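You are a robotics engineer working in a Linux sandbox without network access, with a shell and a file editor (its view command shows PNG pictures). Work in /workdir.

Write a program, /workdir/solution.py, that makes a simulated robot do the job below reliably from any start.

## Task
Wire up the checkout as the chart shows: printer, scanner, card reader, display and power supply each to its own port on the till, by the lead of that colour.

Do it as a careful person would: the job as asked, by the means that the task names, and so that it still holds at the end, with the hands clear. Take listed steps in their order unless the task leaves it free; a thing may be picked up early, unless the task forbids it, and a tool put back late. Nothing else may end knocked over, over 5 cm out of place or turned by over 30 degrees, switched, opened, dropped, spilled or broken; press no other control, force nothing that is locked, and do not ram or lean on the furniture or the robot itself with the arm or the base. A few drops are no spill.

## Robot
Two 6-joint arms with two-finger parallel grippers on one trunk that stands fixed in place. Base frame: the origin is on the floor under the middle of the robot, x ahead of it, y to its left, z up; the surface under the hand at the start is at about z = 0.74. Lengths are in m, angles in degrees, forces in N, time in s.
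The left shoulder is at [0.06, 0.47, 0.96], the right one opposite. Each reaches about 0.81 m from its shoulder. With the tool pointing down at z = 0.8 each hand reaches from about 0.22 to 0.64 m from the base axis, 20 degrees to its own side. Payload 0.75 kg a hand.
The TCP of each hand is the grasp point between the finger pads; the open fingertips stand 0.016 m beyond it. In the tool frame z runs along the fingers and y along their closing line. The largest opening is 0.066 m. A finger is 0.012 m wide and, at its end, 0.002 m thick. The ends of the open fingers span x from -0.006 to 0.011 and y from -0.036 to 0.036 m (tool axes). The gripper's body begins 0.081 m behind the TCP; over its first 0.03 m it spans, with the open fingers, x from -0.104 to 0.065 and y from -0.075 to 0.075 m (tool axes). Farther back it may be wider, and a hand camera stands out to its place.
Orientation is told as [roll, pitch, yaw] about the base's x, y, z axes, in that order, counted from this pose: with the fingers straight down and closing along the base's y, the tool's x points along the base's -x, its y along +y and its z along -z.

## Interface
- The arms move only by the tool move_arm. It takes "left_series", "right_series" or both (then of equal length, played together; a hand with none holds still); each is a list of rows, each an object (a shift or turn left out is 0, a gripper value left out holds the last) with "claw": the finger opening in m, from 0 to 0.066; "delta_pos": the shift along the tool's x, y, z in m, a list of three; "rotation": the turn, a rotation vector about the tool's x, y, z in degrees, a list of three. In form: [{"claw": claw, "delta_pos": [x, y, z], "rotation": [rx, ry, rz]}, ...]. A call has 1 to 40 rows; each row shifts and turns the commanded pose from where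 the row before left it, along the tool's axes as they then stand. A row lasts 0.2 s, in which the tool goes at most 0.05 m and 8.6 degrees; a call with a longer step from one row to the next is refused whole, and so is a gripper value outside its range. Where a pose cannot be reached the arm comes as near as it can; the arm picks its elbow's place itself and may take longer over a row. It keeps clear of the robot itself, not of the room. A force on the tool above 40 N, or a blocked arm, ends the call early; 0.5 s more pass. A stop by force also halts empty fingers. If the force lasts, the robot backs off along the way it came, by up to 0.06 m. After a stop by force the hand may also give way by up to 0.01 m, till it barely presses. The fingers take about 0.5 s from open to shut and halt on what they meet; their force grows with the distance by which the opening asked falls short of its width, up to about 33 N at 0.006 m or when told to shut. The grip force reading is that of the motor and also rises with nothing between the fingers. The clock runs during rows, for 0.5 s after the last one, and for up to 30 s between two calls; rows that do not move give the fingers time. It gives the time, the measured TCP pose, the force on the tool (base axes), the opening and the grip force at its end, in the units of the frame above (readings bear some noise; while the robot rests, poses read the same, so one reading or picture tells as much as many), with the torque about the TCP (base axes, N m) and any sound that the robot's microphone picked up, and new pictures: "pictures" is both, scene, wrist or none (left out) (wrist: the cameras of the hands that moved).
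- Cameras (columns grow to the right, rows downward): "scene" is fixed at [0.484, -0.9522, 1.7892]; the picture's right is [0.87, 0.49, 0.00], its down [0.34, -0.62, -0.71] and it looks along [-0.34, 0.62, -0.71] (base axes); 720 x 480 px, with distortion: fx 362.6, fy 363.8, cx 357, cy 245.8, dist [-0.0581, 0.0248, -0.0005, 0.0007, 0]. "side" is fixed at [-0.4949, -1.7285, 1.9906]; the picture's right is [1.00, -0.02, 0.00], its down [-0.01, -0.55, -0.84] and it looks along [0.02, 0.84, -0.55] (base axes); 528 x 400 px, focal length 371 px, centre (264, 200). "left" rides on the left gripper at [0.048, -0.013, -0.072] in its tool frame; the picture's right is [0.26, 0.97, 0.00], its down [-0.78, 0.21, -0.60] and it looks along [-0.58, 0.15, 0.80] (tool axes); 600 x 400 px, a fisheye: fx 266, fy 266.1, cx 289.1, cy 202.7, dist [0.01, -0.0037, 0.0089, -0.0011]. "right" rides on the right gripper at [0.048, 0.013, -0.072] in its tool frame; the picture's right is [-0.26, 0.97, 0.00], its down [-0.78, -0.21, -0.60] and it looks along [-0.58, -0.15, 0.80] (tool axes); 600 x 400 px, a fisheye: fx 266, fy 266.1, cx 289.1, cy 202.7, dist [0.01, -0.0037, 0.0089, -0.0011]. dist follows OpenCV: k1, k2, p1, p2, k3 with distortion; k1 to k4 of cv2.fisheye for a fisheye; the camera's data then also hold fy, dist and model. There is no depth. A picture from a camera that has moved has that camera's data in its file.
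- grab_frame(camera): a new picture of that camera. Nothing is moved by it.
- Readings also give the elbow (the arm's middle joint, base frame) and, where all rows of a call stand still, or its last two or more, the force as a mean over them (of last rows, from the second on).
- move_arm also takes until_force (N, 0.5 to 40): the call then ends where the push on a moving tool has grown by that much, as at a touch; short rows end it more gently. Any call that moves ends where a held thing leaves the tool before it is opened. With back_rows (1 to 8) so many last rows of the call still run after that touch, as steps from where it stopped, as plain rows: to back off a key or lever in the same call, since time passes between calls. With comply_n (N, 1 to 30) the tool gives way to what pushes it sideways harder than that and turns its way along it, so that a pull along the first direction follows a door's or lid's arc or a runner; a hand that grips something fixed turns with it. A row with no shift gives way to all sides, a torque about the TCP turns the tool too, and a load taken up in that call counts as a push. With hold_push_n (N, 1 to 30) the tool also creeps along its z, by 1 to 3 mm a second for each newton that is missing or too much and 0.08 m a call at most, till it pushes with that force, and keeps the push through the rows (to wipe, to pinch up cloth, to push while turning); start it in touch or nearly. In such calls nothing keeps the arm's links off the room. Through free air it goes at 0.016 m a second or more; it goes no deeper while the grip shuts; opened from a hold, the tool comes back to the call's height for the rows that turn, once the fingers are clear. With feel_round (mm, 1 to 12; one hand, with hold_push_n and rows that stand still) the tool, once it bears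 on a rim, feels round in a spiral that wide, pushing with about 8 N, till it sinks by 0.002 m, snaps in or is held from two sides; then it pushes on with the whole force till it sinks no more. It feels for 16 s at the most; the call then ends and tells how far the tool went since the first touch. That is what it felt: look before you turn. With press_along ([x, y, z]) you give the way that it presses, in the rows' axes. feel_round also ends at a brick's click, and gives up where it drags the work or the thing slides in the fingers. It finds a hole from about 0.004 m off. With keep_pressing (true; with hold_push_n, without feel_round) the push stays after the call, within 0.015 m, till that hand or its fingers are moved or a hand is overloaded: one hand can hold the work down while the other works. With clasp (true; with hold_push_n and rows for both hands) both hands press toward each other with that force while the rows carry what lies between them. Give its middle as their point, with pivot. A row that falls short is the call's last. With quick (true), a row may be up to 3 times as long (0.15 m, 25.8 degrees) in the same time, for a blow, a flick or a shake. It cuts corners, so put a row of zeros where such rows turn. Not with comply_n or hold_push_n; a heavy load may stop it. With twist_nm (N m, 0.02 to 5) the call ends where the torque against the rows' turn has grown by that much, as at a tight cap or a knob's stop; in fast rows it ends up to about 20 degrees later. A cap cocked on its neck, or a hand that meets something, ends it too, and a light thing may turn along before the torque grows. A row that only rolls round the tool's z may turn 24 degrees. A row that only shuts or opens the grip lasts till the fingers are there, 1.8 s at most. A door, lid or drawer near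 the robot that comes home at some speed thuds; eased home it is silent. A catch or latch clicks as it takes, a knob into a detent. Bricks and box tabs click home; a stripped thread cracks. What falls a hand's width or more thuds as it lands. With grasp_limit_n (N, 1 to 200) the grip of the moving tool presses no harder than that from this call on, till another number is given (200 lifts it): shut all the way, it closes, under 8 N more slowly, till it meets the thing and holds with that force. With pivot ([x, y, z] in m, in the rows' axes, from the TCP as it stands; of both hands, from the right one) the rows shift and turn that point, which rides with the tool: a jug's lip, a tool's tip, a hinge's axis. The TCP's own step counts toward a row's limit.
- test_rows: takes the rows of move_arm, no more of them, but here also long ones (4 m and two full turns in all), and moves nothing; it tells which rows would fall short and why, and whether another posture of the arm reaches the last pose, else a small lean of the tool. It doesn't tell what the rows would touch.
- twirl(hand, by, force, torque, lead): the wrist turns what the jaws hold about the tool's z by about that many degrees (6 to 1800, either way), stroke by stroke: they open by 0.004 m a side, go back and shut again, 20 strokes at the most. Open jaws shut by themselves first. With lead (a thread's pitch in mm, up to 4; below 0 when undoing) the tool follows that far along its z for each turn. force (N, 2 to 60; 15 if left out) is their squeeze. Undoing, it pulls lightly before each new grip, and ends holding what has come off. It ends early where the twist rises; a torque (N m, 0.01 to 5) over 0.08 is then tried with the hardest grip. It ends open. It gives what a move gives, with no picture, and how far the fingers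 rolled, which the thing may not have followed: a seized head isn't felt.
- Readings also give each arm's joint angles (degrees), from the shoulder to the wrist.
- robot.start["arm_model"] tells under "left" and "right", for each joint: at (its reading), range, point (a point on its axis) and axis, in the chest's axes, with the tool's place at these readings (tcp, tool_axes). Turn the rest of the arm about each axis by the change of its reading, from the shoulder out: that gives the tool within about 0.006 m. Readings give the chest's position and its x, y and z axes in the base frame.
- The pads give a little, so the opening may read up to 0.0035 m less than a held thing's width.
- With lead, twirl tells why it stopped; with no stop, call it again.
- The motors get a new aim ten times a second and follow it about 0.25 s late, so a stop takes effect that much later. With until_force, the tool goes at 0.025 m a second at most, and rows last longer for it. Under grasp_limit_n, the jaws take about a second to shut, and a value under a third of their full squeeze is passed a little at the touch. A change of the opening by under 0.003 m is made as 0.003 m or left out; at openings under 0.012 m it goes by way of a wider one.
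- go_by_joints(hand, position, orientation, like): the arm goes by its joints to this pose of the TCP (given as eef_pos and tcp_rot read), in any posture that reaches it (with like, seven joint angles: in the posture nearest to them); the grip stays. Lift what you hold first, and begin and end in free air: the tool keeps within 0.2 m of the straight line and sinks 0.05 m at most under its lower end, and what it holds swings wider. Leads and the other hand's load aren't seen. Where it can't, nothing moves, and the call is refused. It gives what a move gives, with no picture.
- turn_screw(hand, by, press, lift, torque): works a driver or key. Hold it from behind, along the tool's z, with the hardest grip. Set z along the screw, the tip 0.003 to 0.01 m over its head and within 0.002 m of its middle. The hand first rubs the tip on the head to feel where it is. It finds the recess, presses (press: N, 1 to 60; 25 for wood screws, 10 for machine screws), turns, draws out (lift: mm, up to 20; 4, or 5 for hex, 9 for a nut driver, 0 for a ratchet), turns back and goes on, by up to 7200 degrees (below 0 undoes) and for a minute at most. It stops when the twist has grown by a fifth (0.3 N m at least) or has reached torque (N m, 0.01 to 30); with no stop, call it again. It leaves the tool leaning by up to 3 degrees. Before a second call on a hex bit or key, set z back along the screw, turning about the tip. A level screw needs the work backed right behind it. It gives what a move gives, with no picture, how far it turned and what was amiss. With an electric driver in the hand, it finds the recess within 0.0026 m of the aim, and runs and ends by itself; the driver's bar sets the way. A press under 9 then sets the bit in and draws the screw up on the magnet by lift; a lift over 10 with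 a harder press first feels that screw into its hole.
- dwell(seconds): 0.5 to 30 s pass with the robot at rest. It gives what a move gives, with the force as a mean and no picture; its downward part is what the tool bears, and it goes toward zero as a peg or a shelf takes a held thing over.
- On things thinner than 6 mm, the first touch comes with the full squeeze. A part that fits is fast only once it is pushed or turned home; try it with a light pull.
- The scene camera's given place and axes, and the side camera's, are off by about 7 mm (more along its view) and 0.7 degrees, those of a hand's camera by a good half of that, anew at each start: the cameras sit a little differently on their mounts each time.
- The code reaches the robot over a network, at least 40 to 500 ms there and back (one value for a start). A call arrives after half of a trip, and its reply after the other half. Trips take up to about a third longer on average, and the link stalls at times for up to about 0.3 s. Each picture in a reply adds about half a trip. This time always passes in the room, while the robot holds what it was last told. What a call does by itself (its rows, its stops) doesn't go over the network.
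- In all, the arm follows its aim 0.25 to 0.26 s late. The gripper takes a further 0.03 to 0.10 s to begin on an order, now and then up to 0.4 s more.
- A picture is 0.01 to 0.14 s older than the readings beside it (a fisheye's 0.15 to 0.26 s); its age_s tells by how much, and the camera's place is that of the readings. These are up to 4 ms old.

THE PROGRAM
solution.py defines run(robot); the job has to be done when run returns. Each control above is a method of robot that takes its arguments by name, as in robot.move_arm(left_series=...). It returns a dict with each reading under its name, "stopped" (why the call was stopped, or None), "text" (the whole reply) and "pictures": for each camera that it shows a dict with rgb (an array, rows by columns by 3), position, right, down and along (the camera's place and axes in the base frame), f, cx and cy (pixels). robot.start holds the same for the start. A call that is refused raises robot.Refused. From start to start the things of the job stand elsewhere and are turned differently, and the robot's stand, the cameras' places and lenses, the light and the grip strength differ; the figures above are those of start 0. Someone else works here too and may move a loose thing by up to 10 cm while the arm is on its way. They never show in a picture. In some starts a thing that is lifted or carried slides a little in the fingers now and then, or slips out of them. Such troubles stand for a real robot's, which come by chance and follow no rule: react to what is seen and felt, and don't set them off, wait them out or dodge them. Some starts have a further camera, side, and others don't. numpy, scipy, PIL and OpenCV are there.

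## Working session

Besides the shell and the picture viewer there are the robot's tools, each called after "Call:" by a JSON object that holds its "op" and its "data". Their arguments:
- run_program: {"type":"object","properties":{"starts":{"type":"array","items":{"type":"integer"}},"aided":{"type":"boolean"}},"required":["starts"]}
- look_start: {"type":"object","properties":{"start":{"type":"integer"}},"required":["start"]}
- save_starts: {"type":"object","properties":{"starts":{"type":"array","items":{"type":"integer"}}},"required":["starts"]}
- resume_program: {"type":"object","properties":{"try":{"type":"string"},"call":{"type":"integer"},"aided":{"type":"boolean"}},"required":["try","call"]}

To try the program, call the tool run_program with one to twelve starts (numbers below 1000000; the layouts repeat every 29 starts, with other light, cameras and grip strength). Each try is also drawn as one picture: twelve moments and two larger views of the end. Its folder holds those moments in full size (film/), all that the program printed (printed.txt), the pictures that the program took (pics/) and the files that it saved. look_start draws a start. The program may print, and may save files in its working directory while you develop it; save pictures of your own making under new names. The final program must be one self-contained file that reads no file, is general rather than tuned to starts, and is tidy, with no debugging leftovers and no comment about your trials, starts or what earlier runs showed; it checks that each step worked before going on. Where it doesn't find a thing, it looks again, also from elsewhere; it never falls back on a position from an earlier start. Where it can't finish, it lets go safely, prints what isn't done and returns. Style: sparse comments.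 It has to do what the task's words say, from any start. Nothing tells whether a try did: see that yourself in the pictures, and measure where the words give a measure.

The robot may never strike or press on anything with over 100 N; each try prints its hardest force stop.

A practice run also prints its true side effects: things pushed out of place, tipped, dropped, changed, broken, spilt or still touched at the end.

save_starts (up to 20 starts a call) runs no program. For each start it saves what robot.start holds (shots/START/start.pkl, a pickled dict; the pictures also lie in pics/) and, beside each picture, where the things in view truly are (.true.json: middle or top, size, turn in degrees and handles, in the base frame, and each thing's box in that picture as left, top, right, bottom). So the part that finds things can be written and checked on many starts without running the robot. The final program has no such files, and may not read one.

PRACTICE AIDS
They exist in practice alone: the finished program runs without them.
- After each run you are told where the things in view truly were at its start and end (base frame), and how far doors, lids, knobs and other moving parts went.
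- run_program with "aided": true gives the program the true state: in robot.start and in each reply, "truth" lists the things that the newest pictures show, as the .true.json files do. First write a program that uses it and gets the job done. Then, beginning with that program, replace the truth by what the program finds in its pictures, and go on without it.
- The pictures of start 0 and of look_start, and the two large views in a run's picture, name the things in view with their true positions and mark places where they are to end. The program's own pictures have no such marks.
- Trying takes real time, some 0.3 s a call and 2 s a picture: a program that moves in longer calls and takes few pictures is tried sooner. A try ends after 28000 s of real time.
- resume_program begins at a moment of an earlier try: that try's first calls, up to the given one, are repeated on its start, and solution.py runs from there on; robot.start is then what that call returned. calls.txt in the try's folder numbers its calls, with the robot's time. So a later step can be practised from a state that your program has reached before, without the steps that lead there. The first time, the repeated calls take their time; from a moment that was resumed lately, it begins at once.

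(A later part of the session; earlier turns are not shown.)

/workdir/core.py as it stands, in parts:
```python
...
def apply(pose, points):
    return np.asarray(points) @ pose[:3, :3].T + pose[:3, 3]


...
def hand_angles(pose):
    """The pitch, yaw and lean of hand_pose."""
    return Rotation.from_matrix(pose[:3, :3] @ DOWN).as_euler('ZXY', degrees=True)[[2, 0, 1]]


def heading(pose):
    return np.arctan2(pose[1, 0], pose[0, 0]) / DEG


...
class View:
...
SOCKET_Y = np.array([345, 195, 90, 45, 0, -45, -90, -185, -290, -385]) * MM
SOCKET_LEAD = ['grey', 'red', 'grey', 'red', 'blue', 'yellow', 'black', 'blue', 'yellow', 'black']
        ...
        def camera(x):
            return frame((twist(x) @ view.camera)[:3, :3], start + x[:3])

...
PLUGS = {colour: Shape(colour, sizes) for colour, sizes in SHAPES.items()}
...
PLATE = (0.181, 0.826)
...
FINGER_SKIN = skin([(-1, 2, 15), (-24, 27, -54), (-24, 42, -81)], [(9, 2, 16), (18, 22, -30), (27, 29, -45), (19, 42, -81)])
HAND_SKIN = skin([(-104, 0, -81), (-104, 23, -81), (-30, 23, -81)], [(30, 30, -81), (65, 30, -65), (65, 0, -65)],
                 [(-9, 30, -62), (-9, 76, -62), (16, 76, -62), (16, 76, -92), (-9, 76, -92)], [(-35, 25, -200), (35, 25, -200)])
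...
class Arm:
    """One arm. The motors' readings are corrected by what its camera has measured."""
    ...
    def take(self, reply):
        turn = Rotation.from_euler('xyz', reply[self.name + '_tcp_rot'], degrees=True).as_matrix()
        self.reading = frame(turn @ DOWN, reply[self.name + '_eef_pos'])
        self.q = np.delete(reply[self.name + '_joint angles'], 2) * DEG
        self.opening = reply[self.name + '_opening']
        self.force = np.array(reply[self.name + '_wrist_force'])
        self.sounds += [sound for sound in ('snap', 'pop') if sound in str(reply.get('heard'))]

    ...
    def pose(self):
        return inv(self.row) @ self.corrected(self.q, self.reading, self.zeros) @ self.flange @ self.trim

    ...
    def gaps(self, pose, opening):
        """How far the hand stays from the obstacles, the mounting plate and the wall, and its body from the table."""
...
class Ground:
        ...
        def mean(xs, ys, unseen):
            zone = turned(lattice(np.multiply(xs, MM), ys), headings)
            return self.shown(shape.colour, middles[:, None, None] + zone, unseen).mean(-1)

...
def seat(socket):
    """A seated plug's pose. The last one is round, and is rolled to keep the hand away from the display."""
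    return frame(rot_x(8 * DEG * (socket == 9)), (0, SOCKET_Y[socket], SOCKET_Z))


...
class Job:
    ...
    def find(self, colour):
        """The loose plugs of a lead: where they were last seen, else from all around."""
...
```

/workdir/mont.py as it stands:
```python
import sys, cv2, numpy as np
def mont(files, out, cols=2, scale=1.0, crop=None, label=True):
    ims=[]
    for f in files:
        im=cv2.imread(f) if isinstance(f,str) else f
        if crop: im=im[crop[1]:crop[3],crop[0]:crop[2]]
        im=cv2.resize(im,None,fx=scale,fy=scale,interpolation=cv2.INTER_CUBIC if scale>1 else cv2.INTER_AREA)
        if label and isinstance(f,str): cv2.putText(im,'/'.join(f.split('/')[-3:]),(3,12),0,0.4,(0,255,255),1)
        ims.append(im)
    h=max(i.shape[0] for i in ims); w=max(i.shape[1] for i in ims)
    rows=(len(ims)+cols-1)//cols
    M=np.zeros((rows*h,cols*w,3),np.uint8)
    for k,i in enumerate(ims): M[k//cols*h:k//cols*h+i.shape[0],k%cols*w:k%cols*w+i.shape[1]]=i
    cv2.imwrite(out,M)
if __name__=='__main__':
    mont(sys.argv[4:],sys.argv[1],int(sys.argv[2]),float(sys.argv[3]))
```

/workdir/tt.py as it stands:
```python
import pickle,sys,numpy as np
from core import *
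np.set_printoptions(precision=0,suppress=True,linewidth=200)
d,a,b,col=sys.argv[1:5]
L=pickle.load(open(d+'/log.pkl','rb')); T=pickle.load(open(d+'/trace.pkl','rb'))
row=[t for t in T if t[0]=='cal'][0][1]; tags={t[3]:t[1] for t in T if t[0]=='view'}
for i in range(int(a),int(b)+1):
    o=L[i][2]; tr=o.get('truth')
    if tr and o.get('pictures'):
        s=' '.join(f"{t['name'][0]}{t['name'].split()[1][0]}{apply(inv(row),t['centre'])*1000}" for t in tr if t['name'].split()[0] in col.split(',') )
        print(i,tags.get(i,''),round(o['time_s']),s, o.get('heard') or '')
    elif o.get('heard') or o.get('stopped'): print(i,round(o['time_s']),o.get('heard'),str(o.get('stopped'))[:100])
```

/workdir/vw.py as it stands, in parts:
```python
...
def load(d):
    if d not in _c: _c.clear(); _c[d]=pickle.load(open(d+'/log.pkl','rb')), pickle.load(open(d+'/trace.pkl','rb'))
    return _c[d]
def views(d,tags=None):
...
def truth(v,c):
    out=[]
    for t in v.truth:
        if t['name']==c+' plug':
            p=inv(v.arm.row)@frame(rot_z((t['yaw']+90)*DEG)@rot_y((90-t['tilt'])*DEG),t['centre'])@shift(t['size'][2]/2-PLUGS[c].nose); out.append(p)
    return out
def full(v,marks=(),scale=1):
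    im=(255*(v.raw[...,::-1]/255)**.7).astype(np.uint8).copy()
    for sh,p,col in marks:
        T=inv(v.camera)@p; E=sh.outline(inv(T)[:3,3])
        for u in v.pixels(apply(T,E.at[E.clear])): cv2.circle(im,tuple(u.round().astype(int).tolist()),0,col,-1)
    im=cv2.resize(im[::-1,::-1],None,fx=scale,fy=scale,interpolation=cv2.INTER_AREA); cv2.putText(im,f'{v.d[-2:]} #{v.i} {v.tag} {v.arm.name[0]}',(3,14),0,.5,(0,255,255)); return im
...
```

```bash
cd /workdir && python tt.py runs/018_start99 296 335 blue; python - <<'E'
import pickle
L=pickle.load(open('runs/018_start99/log.pkl','rb'))
print([j['range'] for j in L[0][2]['arm_model']['left']['joints']] if 'joints' in L[0][2]['arm_model']['left'] else L[0][2]['arm_model']['left'])
E
python - <<'E'
import sys; sys.argv=['x']
from vw import *
ims=[]
for d,a,b in (('runs/018_start99',300,325),('runs/018_start111',650,688)):
    for v in views(d,['close']):
        if a<=v.i<=b:
            sh=PLUGS[v.more[0]]; ims.append(full(v,[(sh,v.more[1],(0,255,0))]))
            print(v.i,[ (np.round(p[:3,3]*1000),round(heading(p))) for p in truth(v,v.more[0])],np.round(v.more[1][:3,3]*1000),heading(v.more[1]),[(t['tilt'],t['foot_top_z']) for t in v.truth if t['name']==v.more[0]+' plug'])
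mont(ims,'v/a.png',3)
E
```

```text
296 seat 539 bl[-167. -251.   12.] bp[-233. -115.    8.] bp[ -14. -186.   42.] 
298 down 542 bl[-167. -251.   12.] bp[-233. -115.    8.] bp[ -14. -186.   42.] 
300 hover 550 bl[-167. -251.   12.] bp[-233. -115.    8.] bp[ -14. -186.   42.] 
302 close 553 bl[-167. -251.   12.] bp[-233. -115.    8.] bp[ -14. -186.   42.] 
304 close 557 bl[-167. -251.   12.] bp[-233. -115.    8.] bp[ -14. -186.   42.] 
315 down 576 bl[-166. -251.   12.] bp[-235. -114.    8.] bp[ -14. -186.   42.] 
317 hover 584 bl[-166. -251.   12.] bp[-235. -114.    8.] bp[ -14. -186.   42.] 
319 close 587 bl[-166. -251.   12.] bp[-235. -114.    8.] bp[ -14. -186.   42.] 
321 close 591 bl[-166. -251.   12.] bp[-235. -114.    8.] bp[ -14. -186.   42.] 
332 down 610 bl[-166. -249.   12.] bp[-246. -113.    8.] bp[ -14. -186.   42.] 
334 hover 618 bl[-166. -249.   12.] bp[-246. -113.    8.] bp[ -14. -186.   42.] 
{'at': [52.68, 20.34, 0.0, 77.81, 0.01, 82.77, 52.36], 'range': [[-175.0, 175.0], [-104.0, 70.0], [0.0, 0.0], [2.0, 178.0], [-175.0, 175.0], [-105.0, 126.0], [-175.0, 175.0]], 'point': [[0.06, 0.47, -0.048], [0.06, 0.47, 0.0], [0.06, 0.47, 0.0], [0.1571, 0.3427, 0.2606], [0.2771, 0.1852, 0.2322], [0.3371, 0.1065, 0.218], [0.3361, 0.1078, 0.1133]], 'axis': [[0.0, 0.0, -1.0], [0.7952, 0.6063, 0.0], [0.0, 0.0, 0.0], [0.7952, 0.6063, 0.0], [-0.6002, 0.7872, 0.1418], [0.7952, 0.6063, -0.0002], [0.0099, -0.0127, 0.9999]], 'slides': [False, False, False, False, False, False, False], 'tcp': [0.3352, 0.1091, 0.0183], 'tool_axes': [[-0.9999, 0.0046, 0.0092], [0.0047, 0.9999, 0.0127], [-0.0091, 0.0127, -0.9999]]}
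302 [(array([-233., -101.,    8.]), 89), (array([   1., -186.,   42.]), 1)] [-234. -102.    7.] 90.18682275684517 [(90, [0.74, 0.753]), (90, [0.773, 0.787])]
304 [(array([-233., -101.,    8.]), 89), (array([   1., -186.,   42.]), 1)] [-233. -100.    6.] 89.25121688360066 [(90, [0.74, 0.753]), (90, [0.773, 0.787])]
319 [(array([-236., -100.,    8.]), 92), (array([   1., -186.,   42.]), 1)] [-236. -100.    7.] 92.4420946939891 [(90, [0.74, 0.753]), (90, [0.773, 0.787])]
321 [(array([-236., -100.,    8.]), 92), (array([   1., -186.,   42.]), 1)] [-235.  -99.    7.] 91.99753216201754 [(90, [0.74, 0.753]), (90, [0.773, 0.787])]
653 [(array([-130.,  277.,    9.]), -69), (array([-127.,  278.,    9.]), -99)] [-125.  268.    9.] -102.81280259121117 [(90, [0.74, 0.757]), (90, [0.74, 0.757])]
655 [(array([-130.,  277.,    9.]), -69), (array([-127.,  278.,    9.]), -99)] [-125.  273.    9.] -103.09359371588403 [(90, [0.74, 0.757]), (90, [0.74, 0.757])]
684 [(array([-128.,  277.,    9.]), -61), (array([-127.,  278.,    9.]), -103)] [-136.  271.    9.] -104.0325317844307 [(90, [0.74, 0.757]), (90, [0.74, 0.757])]
686 [(array([-128.,  277.,    9.]), -61), (array([-127.,  278.,    9.]), -103)] [-137.  271.    9.] -106.41262583414883 [(90, [0.74, 0.757]), (90, [0.74, 0.757])]
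```

View /workdir/v/a.png

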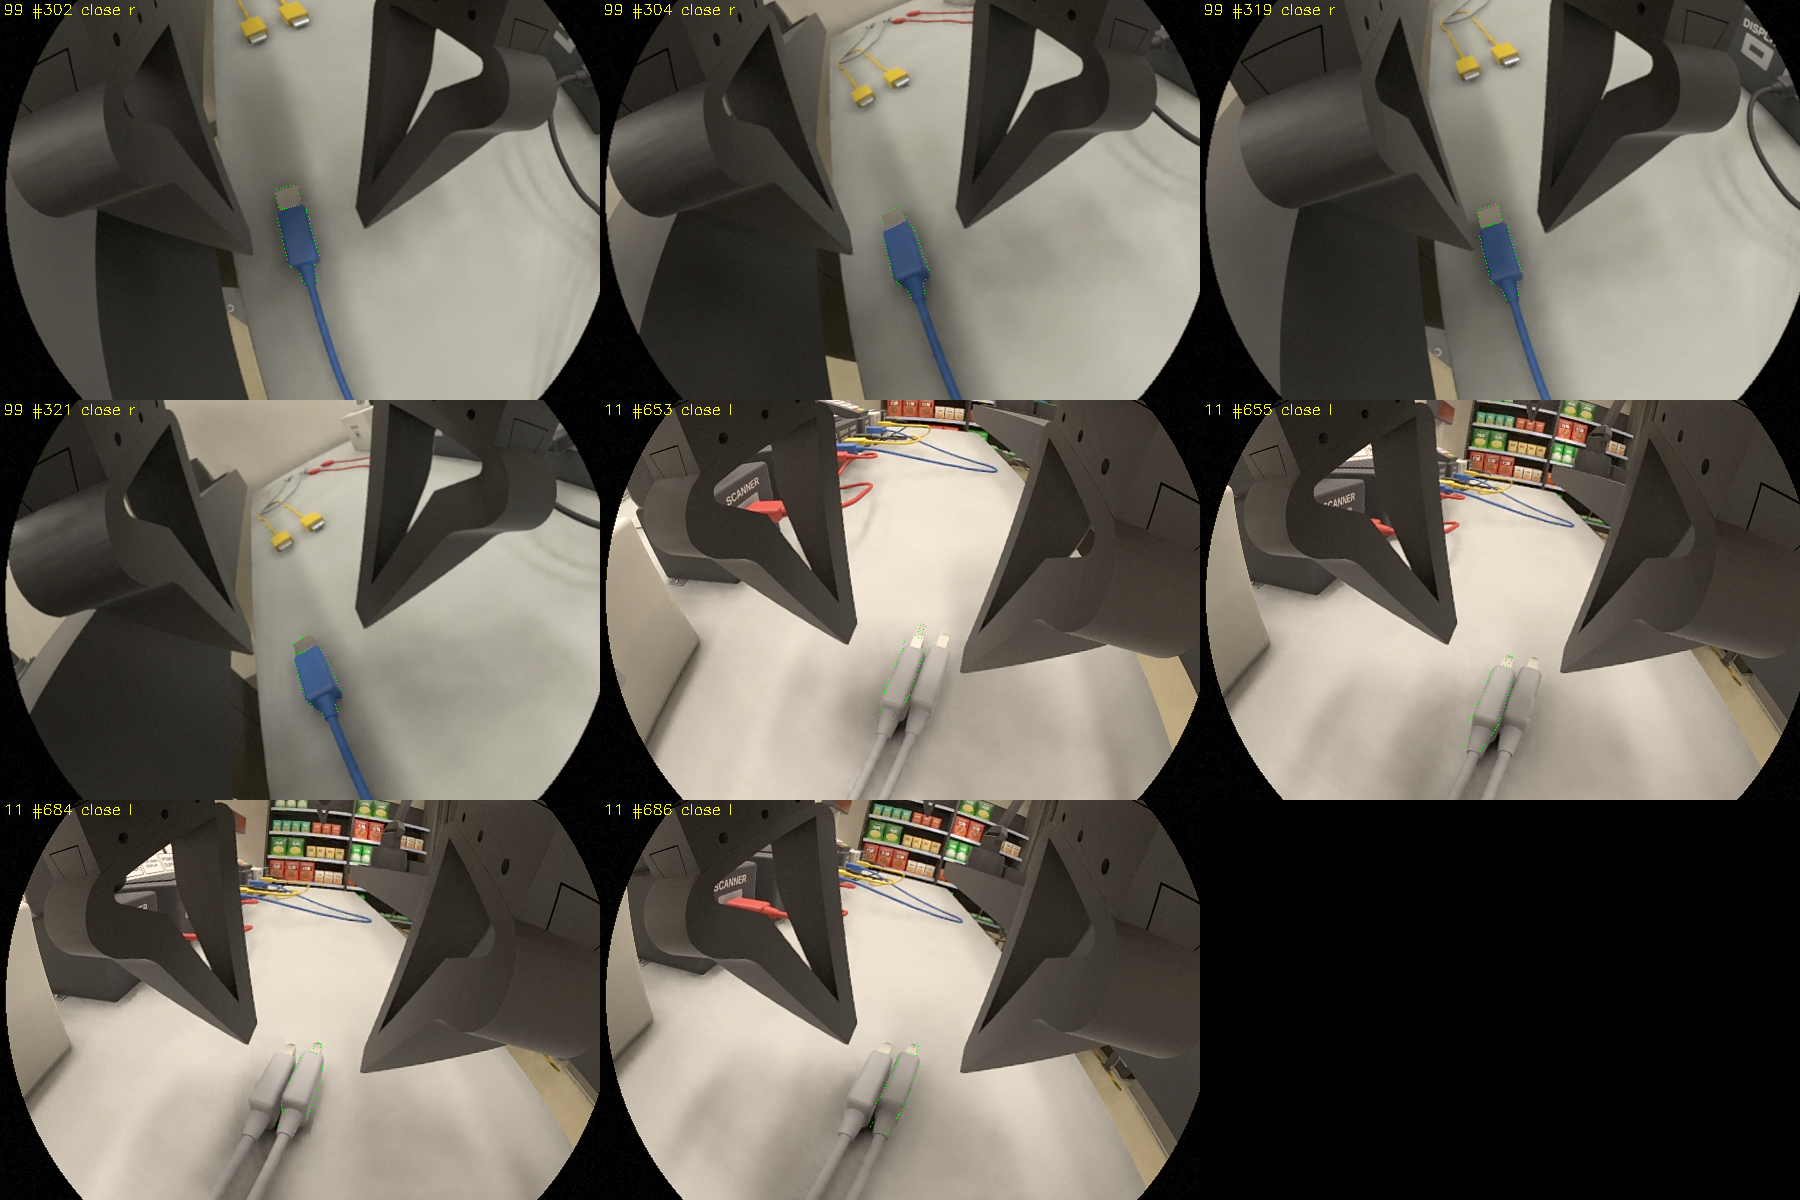

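```bash
cd /workdir && cat > gp.py <<'E'
import pickle,sys,glob,numpy as np
from core import *
np.set_printoptions(precision=1,suppress=True,linewidth=200)
class R: pass
def arms_of(d):
    L=pickle.load(open(d+'/log.pkl','rb')); T=pickle.load(open(d+'/trace.pkl','rb'))
    cal=[t for t in T if t[0]=='cal'][0]; r=R(); r.start=L[0][2]
    arms={n:Arm(r,n,s,[]) for n,s in (('left',1),('right',-1))}
    for a,c in zip(arms.values(),cal[2]): a.row=cal[1]; a.zeros,a.flange,a.mount=c
    return L,T,arms
if __name__=='__main__':
  for d in sorted(sum((glob.glob(a) for a in sys.argv[1:]),[])):
    L,T,arms=arms_of(d)
    for i,(n,k,o) in enumerate(L):
        if i<40: continue
        a=arms['left' if 'left_series' in k or k.get('hand')=='left' else 'right']; a.take(o)
        g=np.array(a.gaps(a.pose(),a.opening))*1000
        if g[1]<14 or g[2]<5:
            half = np.vstack([FINGER_SKIN + [0, a.opening / 2, 0], HAND_SKIN]); P=np.vstack([half,half*[1,-1,1]]); B=apply(a.row@a.pose(),P); j=(B[:,::2]-PLATE).max(1).argmin()
            print(d[-7:],i,a.name[0],g,a.pose()[:3,3]*1000,hand_angles(a.pose()),'pt',P[j]*1000,B[j]*1000,a.force)
E
python gp.py 'runs/018*'
```

```text
tart102 257 l [148.8   7.2 502.4  23.9] [-243.5   59.9   23.2] [-24.4  84.2  17. ] pt [ 16.  76. -62.] [188.2  66.5 829.9] [ 1.2 -1.5  4.8]
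tart102 258 l [148.3   7.7 502.7  25.9] [-242.8   58.6   23. ] [-23.9  84.   16.7] pt [ 16.  76. -62.] [188.7  65.8 829.8] [ 2.5 -1.2 -0.6]
tart103 103 l [100.3   5.2 212.2  49.7] [-195.1  340.5   31.3] [ -0.3 -39.1   0.1] pt [ 16. -76. -62.] [182.5 285.3 831.2] [-1.9  1.5  1.1]
tart103 104 l [100.4   6.  212.5  50.1] [-195.5  339.9   31.7] [ -0.3 -39.1  -0.2] pt [ 16. -76. -62.] [182.3 285.  832. ] [-1.1  0.6  2.2]
tart103 278 r [ 98.4  10.5 732.2  38.7] [-195.5 -158.5   39.1] [-34.2 101.8   9.1] pt [  6.  76. -62.] [ 191.2 -217.5  836.5] [ 1.1  0.9 -1.8]
tart103 279 r [ 98.4  10.4 732.2  40. ] [-195.5 -158.5   39.1] [-34.2 101.8   9.1] pt [  6.  76. -62.] [ 191.2 -217.6  836.4] [ 0.1  1.3 -1. ]
tart103 280 r [100.4   6.9 733.3  22.9] [-196.9 -158.9   21.8] [-34.4 101.4   8.8] pt [ -9.  76. -62.] [ 187.9 -205.4  827.2] [ 0.5 -0.4  1. ]
tart103 281 r [100.7   6.6 732.9  23.9] [-197.3 -158.5   22. ] [-34.4 101.3   9. ] pt [ -9.  76. -62.] [ 187.6 -204.9  827.5] [-0.2 -0.7  2.9]
tart103 282 r [ 94.8  12.9 761.7  25.8] [-191.8 -187.4   23.9] [-34.4 101.7   9.1] pt [ -9.  76. -62.] [ 193.9 -234.1  829.6] [ 1.   1.3 -1.4]
tart111 263 l [106.3  13.2 615.   59.7] [-172.4  -81.4   41.5] [-10.2  61.8   0.1] pt [ 16.  76. -62.] [192.2  69.6 839.2] [-0.8 -0.2  0. ]
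tart111 264 l [106.3  13.3 615.   59.8] [-172.4  -81.4   41.6] [-10.2  61.8   0.1] pt [ 16.  76. -62.] [192.2  69.6 839.3] [ 1.   0.1 -1.3]
tart111 269 l [106.3  11.2 651.8  28.9] [-172.7  -85.9   22.7] [-24.4  61.9   9.1] pt [ 16.  76. -74.] [192.2  43.7 834.1] [ 0.2 -0.7 -0.9]
tart111 270 l [106.2  11.2 652.   29.9] [-172.5  -86.4   22.6] [-24.2  61.8   8.9] pt [ 16.  76. -74.] [192.2  43.6 833.9] [ 0.2 -0.8  0.1]
tart111 271 l [121.6  12.1 679.4  45.8] [-188.  -113.2   38.9] [-24.2  61.6   9.4] pt [ 65.  30. -65.] [193.1 -38.7 815.2] [-1.3  3.7 -1. ]
tart111 310 l [105.1  13.4 432.4  40.5] [-212.2   65.5   38.8] [ -35.4 -125.1   -5.7] pt [ -4. -76. -62.] [194.4 271.3 838.3] [-1.   0.8 -0.3]
tart111 311 l [105.1  13.4 432.4  41.1] [-212.2   65.5   38.8] [ -35.4 -125.1   -5.7] pt [ -4. -76. -62.] [194.4 271.3 838.3] [ 0.3 -1.  -1.3]
tart111 312 l [ 98.4   9.9 431.1  23.2] [-213.7   67.1   21. ] [ -35.3 -125.3   -5.8] pt [ -9. -76. -62.] [190.9 269.5 823.4] [-0.1  1.3 -0.5]
tart111 313 l [ 98.2  10.1 431.2  23.9] [-213.5   67.    21.1] [ -35.3 -125.4   -5.7] pt [ -9. -76. -62.] [191.1 269.4 823.4] [ 0.1 -0.4  0.2]
tart111 574 l [117.   12.9 132.3  54.5] [-196.8  375.5   39.7] [11.9 60.1  0. ] pt [ -4.  76. -62.] [192.9 566.6 838.9] [ 0.8  0.5 -0.9]
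tart111 575 l [117.   12.9 132.4  54.5] [-196.8  375.4   39.7] [11.9 60.2  0. ] pt [ -4.  76. -62.] [192.8 566.4 838.9] [ 0.6  0.6 -1.3]
tart111 576 l [117.5   8.  130.   47.6] [-197.3  377.2   32.9] [11.9 61.  -0.1] pt [  6.  76. -62.] [186.6 558.8 834. ] [ 1.3  0.2 -1.5]
tart111 577 l [117.6   7.9 129.9  47.6] [-197.4  377.3   32.9] [11.9 61.  -0.1] pt [  1.  76. -62.] [188.9 563.1 832.9] [ 1.7  0.1 -0.9]
tart111 578 l [118.1   0.2 130.3  33.3] [-197.8  377.    18.6] [11.8 61.  -0.1] pt [ 16.  76. -62.] [181.2 550.  821.6] [-1.7  2.  14.3]
tart111 579 l [117.8   0.3 130.2  33.1] [-197.2  376.8   18.4] [11.7 61.4 -0.3] pt [ 16.  76. -62.] [181.3 549.5 821.2] [ 0.7 -0.9  7.7]
tart111 580 l [118.2  -0.  129.7  34. ] [-197.8  377.3   19.3] [11.8 61.2 -0.2] pt [ 16.  76. -62.] [181.  550.1 822.2] [ 2.3 -0.1 -2.3]
tart111 581 l [118.3  -0.  129.8  34. ] [-197.8  377.2   19.4] [11.9 61.2 -0.3] pt [ 16.  76. -62.] [181.  550.2 822.2] [ 1.9  0.7 -2.3]
start94 74 l [159.1   3.6 135.5  49.3] [-234.4  380.2   30.9] [-0.  73.4 -0.1] pt [ 16.  76. -62.] [174.6 426.4 829.6] [0.4 1.6 1.6]
start94 75 l [159.2   3.5 135.4  49.2] [-234.5  380.3   30.8] [-0.  73.4 -0.1] pt [ 16.  76. -62.] [174.5 426.5 829.5] [0.3 0.4 1.7]
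start94 249 l [158.6   9.9 600.7  59. ] [-231.4  -70.2   40.6] [-9.8 74.3  0.1] pt [ 16.  76. -62.] [179.4 -35.2 835.9] [ 0.3 -0.2 -0.5]
start94 250 l [158.5  10.1 600.8  59.2] [-231.3  -70.3   40.8] [-9.8 74.3  0.1] pt [ 16.  76. -62.] [179.5 -35.3 836.1] [ 0.3  0.7 -0.5]
start94 254 r [151.6  11.  668.9  45.6] [-225.5  -88.2   45.5] [-33.4  74.4   9.3] pt [ 16.  76. -62.] [187.5 -75.8 837. ] [-0.3 -1.3  0. ]
start94 255 r [151.5  10.9 668.8  45.6] [-225.4  -88.2   45.5] [-33.4  74.5   9.2] pt [ 16.  76. -62.] [187.6 -75.8 836.9] [ 0.3 -0.7 -0.9]
start94 256 r [152.    6.3 667.6  37.7] [-225.3  -86.4   37.8] [-33.7  73.9   9.2] pt [ 16.  76. -62.] [187.3 -73.5 828.9] [-1.1 -0.9 -0.9]
start94 257 r [151.8   6.5 667.5  39.2] [-225.2  -86.1   38.1] [-33.8  74.1   9.1] pt [ 16.  76. -62.] [187.5 -73.4 829.1] [ 1.4  0.4 -0.8]
start94 258 r [154.3   3.5 667.2  23.8] [-227.4  -84.4   22.9] [-34.4  74.1   9. ] pt [ 16.  76. -80.] [184.5 -82.7 827.9] [ 0.6  0.3 -0.5]
start94 259 r [155.    2.9 666.6  24.5] [-228.3  -84.3   22.6] [-34.2  74.1   9.2] pt [ 16.  76. -80.] [183.9 -82.3 828.1] [0.2 0.4 0. ]
start94 260 r [165.4  11.6 694.8  48.4] [-239.1 -113.3   46.3] [-33.8  74.3   9.3] pt [ 16.  76. -62.] [ 174.  -101.1  837.6] [-0.2 -0.4 -0.7]
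start96 98 l [205.6 253.1   3.2 377.8] [-129.2  531.7  360.1] [-11.8 114.6   0. ] pt [ 9.  -2.9 16. ] [ 372.   616.2 1079.1] [-1.5 -1.6 -2. ]
start96 99 l [205.7 253.2   3.2 377.9] [-129.2  531.8  360.2] [-11.8 114.6  -0.1] pt [ 9.   2.9 16. ] [ 366.7  613.8 1079.2] [-1.6 -0.5 -1.4]
start96 100 l [174.4 268.4   2.7 346.4] [-27.2 532.4 328.9] [-12.  114.6   0.3] pt [-14.8  17.9 -26.4] [ 449.1  621.2 1094.4] [2.3 0.9 1. ]
start96 101 l [174.4 268.4   2.7 346.4] [-27.2 532.4 328.9] [-12.  114.6   0.3] pt [-14.8  17.9 -26.4] [ 449.1  621.2 1094.4] [ 1.8  0.8 -0.4]
start96 287 l [147.   10.2 624.1  33.2] [-234.6  -84.    22.2] [-13.8  84.    9.1] pt [ 16.  76. -62.] [191.2 -18.7 826.3] [-2.3  3.7  0.5]
start96 288 l [147.5   9.7 624.6  34.8] [-235.   -84.4   22.9] [-13.8  83.9   9. ] pt [ 16.  76. -62.] [190.7 -19.  827. ] [-1.   1.5  0.3]
start96 289 l [150.4  11.4 653.3  45.1] [-237.9 -112.8   33.3] [-14.   83.7   9.1] pt [ 16.  76. -62.] [187.7 -47.3 837.4] [ 3.1 -6.1 -1.7]
start97 70 l [207.  255.2   1.1 378.3] [-131.6  520.9  360. ] [ -0.1 122.7   0.3] pt [ 9.  -3.3 16. ] [ 377.1  551.6 1081.2] [-1.   0.2 -0.7]
start97 71 l [207.  255.2   1.  378.3] [-131.6  521.   360. ] [ -0.1 122.7   0.3] pt [ 9.  -3.3 16. ] [ 377.1  551.7 1081.2] [-1.7  0.3 -0.3]
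start97 72 l [175.2 252.3  -2.3 346.6] [-51.3 524.4 328.3] [ -0.1 123.    0.3] pt [-10.2  13.3 -12.6] [ 433.3  561.7 1078.2] [-0.3  0.8 -0.5]
start97 73 l [175.3 252.3  -2.3 346.7] [-51.3 524.4 328.4] [ -0.1 123.    0.3] pt [-10.2  13.3 -12.6] [ 433.3  561.7 1078.3] [-0.8 -0.2 -0.7]
start97 74 l [163.8  13.  181.9  48.7] [-236.1  340.5   30.4] [  0.  123.   -0.2] pt [ -9.  76. -62.] [194.  345.  829.3] [0.5 0.7 1.8]
start97 75 l [163.8  12.8 181.9  48.7] [-236.2  340.2   30.4] [  0.1 122.8  -0.1] pt [ -9.  76. -62.] [193.8 345.1 829.5] [-0.1 -0.1  0.2]
start99 106 l [300.1 349.5 -36.1 471.1] [-113.1  587.9  455. ] [-12.7 156.9   2.3] pt [ 9.  -8.4 16. ] [ 337.8  584.  1175.5] [-12.  -20.7 -13.4]
start99 107 l [300.3 349.7 -40.1 471.5] [-112.1  588.1  456.2] [-12.5 156.5   2.2] pt [  9.  -34.9  16. ] [ 349.4  608.6 1175.7] [-12.1 -19.6 -12.1]
start99 108 l [292.4 341.8 -39.9 464.2] [-107.3  590.9  447.9] [-11.  149.8   1.7] pt [  9.  -34.9  16. ] [ 358.   608.9 1167.8] [-2.  -0.4 -3.6]
start99 109 l [292.6 342.  -39.8 464.4] [-107.4  590.9  448.1] [-11.  149.8   1.7] pt [  9.  -34.9  16. ] [ 357.9  608.9 1168. ] [ 0.3 -0.2 -1.3]
start99 110 l [292.7 342.1 -40.  464.5] [-107.5  591.   448.2] [-11.  149.9   1.7] pt [  9.  -34.9  16. ] [ 357.7  609.  1168.1] [-0.6 -0.9 -1.2]
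start99 111 l [292.7 342.1 -39.8 464.5] [-107.5  590.8  448.2] [-11.  149.9   1.7] pt [  9.  -34.9  16. ] [ 357.7  608.8 1168.1] [2.6 0.7 1.6]
start99 224 r [ 98.7  13.9 678.3  43. ] [-203.3 -102.9   45.4] [-37.6 111.5   9.4] pt [ 11.  76. -62.] [ 194.9 -180.3  838. ] [-1.4 -1.8  0.6]
start99 230 r [ 99.6  11.1 648.4  26.2] [-204.5 -102.3   22.5] [-24.1 111.8  13.6] pt [ -4.  76. -62.] [ 192.1 -153.9  835.4] [ 1.5 -1.3  7.2]
start99 231 r [ 99.9  10.7 647.9  27.2] [-204.6 -101.8   22.4] [-24.  111.6  13.4] pt [ -4.  76. -62.] [ 191.7 -153.3  835.1] [0.4 0.8 0.3]
start99 299 r [117.9   8.  622.1  77.3] [-214.6 -119.    75.6] [12.2 88.6 14.3] pt [12.6 43.  -2.4] [ 189.  -138.9  829.4] [-1.3 -1.5 -0.2]
start99 300 r [117.8   8.1 621.9  77.5] [-214.6 -118.8   75.8] [12.2 88.6 14.3] pt [12.6 43.  -2.4] [ 189.1 -138.7  829.6] [-1.2 -1.5 -0.9]
start99 301 r [124.8   9.9 619.6  59.8] [-221.2 -116.8   55.1] [12.5 89.  14. ] pt [ 16.2  39.  -20.8] [ 190.9 -136.6  826. ] [0.5 0.4 1.6]
start99 302 r [124.9   9.8 619.8  59.6] [-221.3 -117.    54.9] [12.5 89.  14. ] pt [ 18.  43. -30.] [ 189.2 -136.6  835.8] [1.1 0.2 1.5]
start99 303 r [114.7  12.9 655.8  54. ] [-217.6 -123.8   51.5] [-8.9 88.9 20.1] pt [ 23.4  47.2 -39. ] [ 193.9 -161.5  838.9] [0.7 1.4 0.3]
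start99 304 r [114.7  12.9 656.   54. ] [-217.6 -124.    51.5] [-8.9 88.9 20.1] pt [ 23.4  47.2 -39. ] [ 193.9 -161.6  838.9] [ 2.   1.4 -1.3]
start99 305 r [115.6  10.6 660.1  45.3] [-218.8 -125.5   43.7] [-10.3  88.3  20.5] pt [ 27.  50. -45.] [ 191.6 -168.2  836.6] [ 0.2  0.3 -0.6]
start99 316 r [121.5   5.1 635.3  81.3] [-217.5 -118.5   75.7] [ 0.5 90.7 13.8] pt [12.6 42.8 -2.4] [ 186.1 -140.7  826.8] [ 0.1  0.4 -0.9]
start99 317 r [121.5   5.1 635.5  81.5] [-217.5 -118.5   75.8] [ 0.4 90.7 13.8] pt [12.6 42.8 -2.4] [ 186.1 -140.7  826.9] [-0.9 -0.2 -0.8]
start99 322 r [111.6  14.  681.2  44. ] [-216.6 -123.8   50.1] [-23.5  91.4  23.1] pt [ 27.   49.8 -45. ] [ 195.  -176.4  836. ] [ 0.4  0.8 -0.5]
start99 335 r [119.8  12.7 752.8  53.3] [-211.4 -240.7   41.8] [ -0.2 106.5   9.9] pt [-19.4  43.  -40.2] [ 193.7 -241.5  827.2] [-1.5 -1.5  1.5]
start99 336 r [119.7  12.8 752.8  53.3] [-211.3 -240.6   41.8] [ -0.2 106.5   9.9] pt [-19.4  43.  -40.2] [ 193.8 -241.4  827.3] [-0.4 -1.   1. ]
start99 337 r [119.2   9.6 752.   46.1] [-210.7 -239.6   34.4] [ -0.3 106.2   9.7] pt [-24.  48. -54.] [ 190.6 -236.6  834.3] [-1.   0.5 -0.2]
start99 339 r [121.6   3.6 753.1  33. ] [-213.1 -241.1   18.9] [ -0.  105.9   9.8] pt [ -9.   57.6 -62. ] [ 184.6 -254.2  828.2] [-0.3 -1.4  9.5]
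start99 340 r [121.5   3.7 753.1  33.8] [-212.8 -240.9   18.9] [ -0.1 106.2   9.7] pt [ -9.   66.8 -62. ] [ 176.1 -257.   829.7] [-0.6 -1.   3.5]
start99 367 r [103.6  10.6 565.2  31.8] [-199.2  -38.    20.6] [-11.5 119.3  10.5] pt [ -9.  76. -62.] [191.6 -81.2 834.3] [0.2 1.1 1.8]
start99 368 r [103.6  10.6 565.1  33.2] [-199.1  -37.8   20.9] [-11.5 119.4  10.4] pt [ -9.  76. -62.] [191.6 -81.1 834.5] [-0.5  1.7  0.3]
start99 437 l [100.9   6.1 381.3  38. ] [-184.3   91.1   39.8] [-35.8 -84.1 -10. ] pt [ 16. -76. -62.] [187.1 124.  831.7] [ 1.5 -1.3 -0.9]
start99 438 l [101.4   5.5 381.   37.9] [-185.3   92.6   38.7] [-35.3 -84.2 -10.1] pt [ 16. -76. -62.] [186.5 125.3 831.2] [-0.8 -1.1 -0.6]
start99 439 l [103.8   3.2 381.2  21.6] [-187.4   92.1   22.4] [-35.4 -84.1 -10.1] pt [ 16. -76. -62.] [184.2 124.7 814.7] [ 1.2 -0.5 -0.4]
start99 440 l [103.9   3.1 381.1  22.6] [-187.4   92.2   22.4] [-35.4 -84.  -10. ] pt [ 16. -76. -62.] [184.1 124.7 814.6] [ 0.8  0.2 -0.2]
start99 592 l [159.1   7.9 575.7  58.9] [-239.4  -28.5   41.3] [-12.  172.7  -0.1] pt [-19.4  42.9 -40.2] [188.9 -78.9 823. ] [-1.8  3.1  0.6]
start99 593 l [159.1   7.9 575.8  59. ] [-239.4  -28.6   41.4] [-12.  172.7  -0.1] pt [-19.4  42.9 -40.2] [188.9 -79.  823.1] [-1.1  2.8  0.6]
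start99 594 l [159.3   4.9 575.7  49.3] [-239.9  -28.2   32. ] [-12.2 172.2  -0.3] pt [-24.   47.9 -54. ] [185.9 -83.4 828. ] [ 0.1 -0.8 -1.5]
start99 595 l [159.1   6.8 575.6  49.5] [-239.7  -28.1   32.1] [-12.2 172.2  -0.3] pt [-24.   35.4 -54. ] [187.8 -70.8 828.1] [ 1.1 -2.4 -0.9]
start99 596 l [158.7   7.  575.7  35.5] [-239.2  -28.6   17.9] [-11.9 172.1   0.1] pt [-24.   35.4 -54. ] [188.  -71.  814.2] [-0.6  0.3  1.1]
start99 597 l [158.8   7.9 575.8  35.5] [-239.3  -28.7   17.9] [-11.9 172.    0.1] pt [-24.   27.5 -54. ] [188.9 -63.2 814.1] [-1.5  1.9 -0.5]
start99 598 l [158.3  13.2 577.1  79. ] [-238.6  -30.    61.4] [-11.8 172.1   0.2] pt [-14.8  17.6 -26.4] [194.2 -55.2 828.7] [ 0.4 -0.5 -3. ]
```

```bash
cd /workdir && python - <<'E'
import sys; sys.argv=['x']
from vw import *
T=load('runs/018_start99')[1]; print([t[3] for t in T if t[0]=='grasp'])
ims=[]
for d in ('runs/018_start103','runs/018_start98'):
    for v in views(d,['check']):
        ims.append(full(v,[(PLUGS[SOCKET_LEAD[k]],seat(k),(0,255,0)) for k in range(10) if abs(SOCKET_Y[k]-v.camera[1,3])<.1],.8))
mont(ims,'v/a.png',4)
E
```

```text
[array([False, False]), array([False, False]), array([False, False]), array([False, False]), array([ True, False]), array([False,  True]), array([ True, False]), array([ True, False]), array([False, False]), array([False, False]), array([False, False]), array([False, False]), array([False, False])]
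```

View /workdir/v/a.png

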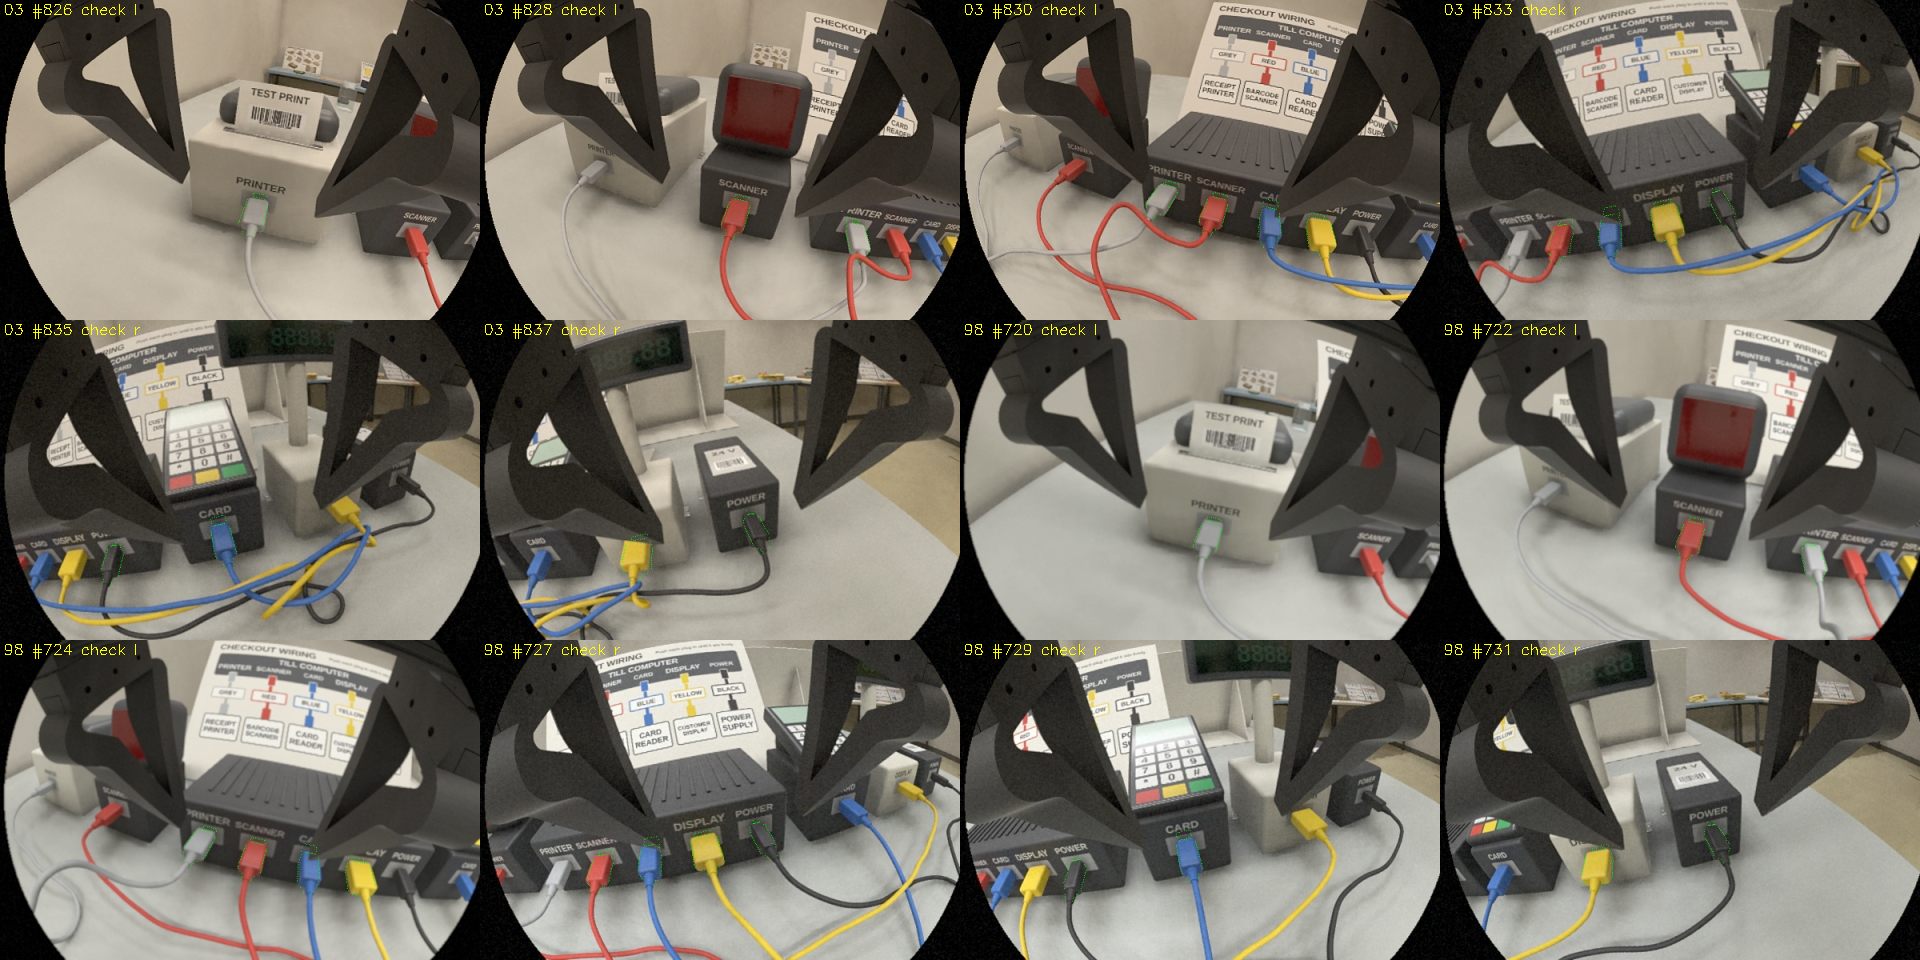

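```bash
cd /workdir && cat > p3.py <<'E'
import pickle,sys,glob,numpy as np
from core import *
from collections import defaultdict
np.set_printoptions(precision=1,suppress=True,linewidth=200,floatmode='fixed')
D=defaultdict(list)
for d in sorted(sum((glob.glob(a) for a in sys.argv[1:]),[])):
    T=pickle.load(open(d+'/trace.pkl','rb')); cur=[]
    for t in T:
        if t[0]=='plan': k=t[1]; arm=t[3][0]
        if t[0]=='replan': arm=t[2][0]
        if t[0]=='step' and t[1] in 'aep': cur.append((t[1],t[4]))
        if t[0]=='seated' or (t[0]=='view' and t[1]=='stuck'):
            s=''.join(c[0] for c in cur); j=s.find('eee')
            if j>0 and len(s)>j+6 and max(abs(c[1][1]) for c in cur[j:])<3: D[k,arm].append([c[1] for c in cur[j-2:j+7]])
            cur=[]
for key in sorted(D):
    A=np.array(D[key]); print(key,len(A))
    for j,n in enumerate('xyz'): print('   ',n,A[:,:,j].mean(0),'sd',A[:,:,j].std(0))
E
python p3.py 'runs/018*'
```

```text
(0, 'l') 11
    x [-5.7 -2.8 -1.2  0.5  1.5  1.8  2.2  2.8  3.3] sd [0.4 0.6 0.5 0.3 0.4 0.4 0.4 0.5 0.7]
    y [ 0.0  0.0 -0.0 -0.2 -0.3 -0.3 -0.3 -0.3 -0.3] sd [0.3 0.2 0.5 0.5 0.5 0.4 0.4 0.4 0.4]
    z [-0.3 -0.2 -0.1  0.0 -0.1 -0.0  0.0 -0.0  0.0] sd [0.4 0.4 0.5 0.5 0.6 0.5 0.5 0.5 0.5]
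(1, 'l') 11
    x [-6.0 -2.8 -1.0  0.3  1.3  1.8  2.1  2.6  3.3] sd [0.7 0.4 0.7 0.5 0.7 0.8 0.8 0.7 0.5]
    y [-0.1 -0.0 -0.0 -0.3 -0.6 -0.4 -0.4 -0.2 -0.2] sd [0.4 0.5 0.6 0.6 0.6 0.5 0.4 0.4 0.5]
    z [-0.2 -0.1  0.0 -0.2 -0.3 -0.2 -0.2 -0.2 -0.3] sd [0.5 0.3 0.6 0.6 0.5 0.5 0.4 0.5 0.5]
(2, 'l') 12
    x [-6.0 -3.4 -1.1  0.1  0.8  1.0  1.6  2.2  2.8] sd [0.8 0.7 0.5 0.5 0.6 0.7 0.7 0.7 0.9]
    y [ 0.0 -0.1 -0.0 -0.4 -0.8 -0.8 -0.5 -0.2 -0.2] sd [0.8 0.5 0.5 0.7 0.4 0.4 0.4 0.4 0.4]
    z [-0.3 -0.5 -0.3 -0.1 -0.2 -0.3 -0.3 -0.2 -0.2] sd [0.6 0.3 0.2 0.4 0.5 0.5 0.4 0.4 0.4]
(3, 'l') 11
    x [-5.9 -2.9 -0.9  0.2  0.6  0.8  1.0  1.5  2.9] sd [0.7 0.5 0.2 0.4 0.4 0.4 0.5 0.9 1.1]
    y [ 0.1  0.2 -0.5 -0.9 -1.3 -1.2 -1.1 -0.9 -0.3] sd [0.6 0.4 0.8 0.6 0.4 0.4 0.5 0.5 0.6]
    z [-0.3 -0.3 -0.2 -0.0 -0.1 -0.1 -0.2 -0.2 -0.1] sd [0.7 0.5 0.5 0.5 0.5 0.5 0.5 0.5 0.5]
(4, 'l') 6
    x [-6.2 -3.0 -1.2  0.5  1.3  1.7  2.1  3.1  4.4] sd [0.4 0.4 0.8 0.4 0.4 0.4 0.6 1.3 1.7]
    y [-0.2  0.1 -0.2 -0.1 -0.4 -0.4 -0.2 -0.2 -0.1] sd [0.5 0.2 0.3 0.3 0.2 0.2 0.3 0.3 0.4]
    z [-0.5 -0.5 -0.4 -0.4 -0.5 -0.5 -0.6 -0.6 -0.6] sd [0.2 0.5 0.2 0.2 0.5 0.6 0.6 0.6 0.6]
(4, 'r') 5
    x [-6.2 -2.6 -0.8  0.3  0.7  2.1  2.9  4.2  5.9] sd [0.4 0.2 0.2 0.5 0.6 0.7 0.3 0.8 0.7]
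    y [-0.2 -0.2  0.5  0.6  0.8  0.5  0.5  0.5  0.5] sd [0.7 0.3 0.5 0.5 0.4 0.3 0.3 0.3 0.3]
    z [-0.4 -0.2 -0.3 -0.3 -0.5 -0.5 -0.5 -0.5 -0.4] sd [0.7 0.3 0.9 0.4 0.6 0.4 0.4 0.4 0.5]
(5, 'l') 10
    x [-6.0 -3.5 -1.1  0.2  0.6  0.7  0.9  1.3  2.5] sd [0.4 0.7 0.6 0.2 0.2 0.3 0.4 0.8 0.9]
    y [-0.4 -0.2  0.1 -0.4 -1.0 -1.0 -0.8 -0.7 -0.1] sd [0.8 0.3 1.0 0.7 0.5 0.3 0.4 0.5 0.6]
    z [ 0.0 -0.3 -0.5 -0.5 -0.6 -0.9 -0.9 -1.0 -1.1] sd [0.4 0.4 0.3 0.5 0.4 1.0 0.8 1.0 1.0]
(5, 'r') 4
    x [-6.3 -3.2 -0.4  0.2  0.7  1.0  1.4  2.0  2.8] sd [0.8 0.5 0.5 0.2 0.3 0.4 0.7 0.6 0.2]
    y [-0.0  0.4  0.4  0.9  1.4  1.5  1.5  1.2  1.2] sd [0.4 0.3 0.3 0.1 0.2 0.1 0.1 0.3 0.4]
    z [-0.1 -0.7 -0.7 -0.5 -0.6 -0.6 -0.6 -0.6 -0.6] sd [0.5 0.3 0.5 0.2 0.2 0.3 0.2 0.3 0.3]
(6, 'l') 3
    x [-6.8 -2.1 -1.0  0.8  1.9  2.3  3.3  4.0  4.6] sd [0.6 0.3 1.1 0.5 0.7 0.7 1.2 0.7 0.6]
    y [-0.8  0.1 -0.5 -0.5 -0.2 -0.2 -0.2 -0.2 -0.1] sd [0.5 0.4 0.1 0.1 0.2 0.2 0.1 0.1 0.2]
    z [-0.3 -0.4  0.1  0.0 -0.1 -0.1 -0.1 -0.2 -0.2] sd [0.3 0.4 0.2 0.6 0.5 0.5 0.7 0.5 0.5]
(6, 'r') 9
    x [-6.2 -2.9 -1.4  0.6  1.8  2.2  2.7  3.5  4.3] sd [0.6 0.4 0.5 0.4 0.4 0.4 0.5 0.7 0.6]
    y [-0.3 -0.0  0.2  0.4  0.4  0.5  0.5  0.4  0.5] sd [0.4 0.5 0.4 0.3 0.2 0.2 0.3 0.3 0.5]
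    z [-0.7 -0.2 -0.3  0.0 -0.1  0.0 -0.0 -0.0 -0.1] sd [0.6 0.4 0.4 0.4 0.3 0.3 0.3 0.4 0.4]
(7, 'r') 11
    x [-6.1 -2.8 -0.7  0.6  1.5  2.0  2.7  3.7  5.5] sd [0.6 0.6 0.5 0.6 0.5 0.7 1.1 1.6 1.2]
    y [-0.0  0.1 -0.1  0.1  0.5  0.4  0.3  0.2  0.1] sd [1.1 0.5 0.4 0.4 0.3 0.3 0.2 0.3 0.4]
    z [-0.2 -0.2 -0.1 -0.3 -0.6 -0.6 -0.6 -0.6 -0.5] sd [0.6 0.3 0.6 0.5 0.5 0.5 0.5 0.4 0.4]
(8, 'r') 11
    x [-6.0 -3.2 -1.0  0.5  1.2  1.5  2.0  2.6  3.3] sd [0.7 0.6 0.4 0.4 0.2 0.4 0.4 0.6 0.9]
    y [-0.4  0.1  0.4  0.8  1.1  1.0  0.9  0.7  0.7] sd [0.7 0.4 0.4 0.5 0.5 0.5 0.4 0.6 0.5]
    z [-0.2 -0.1 -0.1 -0.2 -0.3 -0.4 -0.5 -0.4 -0.5] sd [0.4 0.3 0.4 0.4 0.3 0.4 0.4 0.4 0.4]
(9, 'r') 12
    x [-6.1 -3.1 -1.0  0.6  1.9  2.4  2.8  3.2  4.0] sd [0.4 0.5 0.5 0.4 0.5 0.6 0.6 0.7 0.8]
    y [-0.0 -0.1  0.1  0.1  0.1  0.1  0.2  0.1  0.2] sd [0.4 0.5 0.6 0.2 0.2 0.2 0.2 0.2 0.2]
    z [-0.5 -0.3 -0.4 -0.3 -0.2 -0.2 -0.2 -0.2 -0.2] sd [0.8 0.2 0.6 0.5 0.4 0.4 0.5 0.5 0.5]
```

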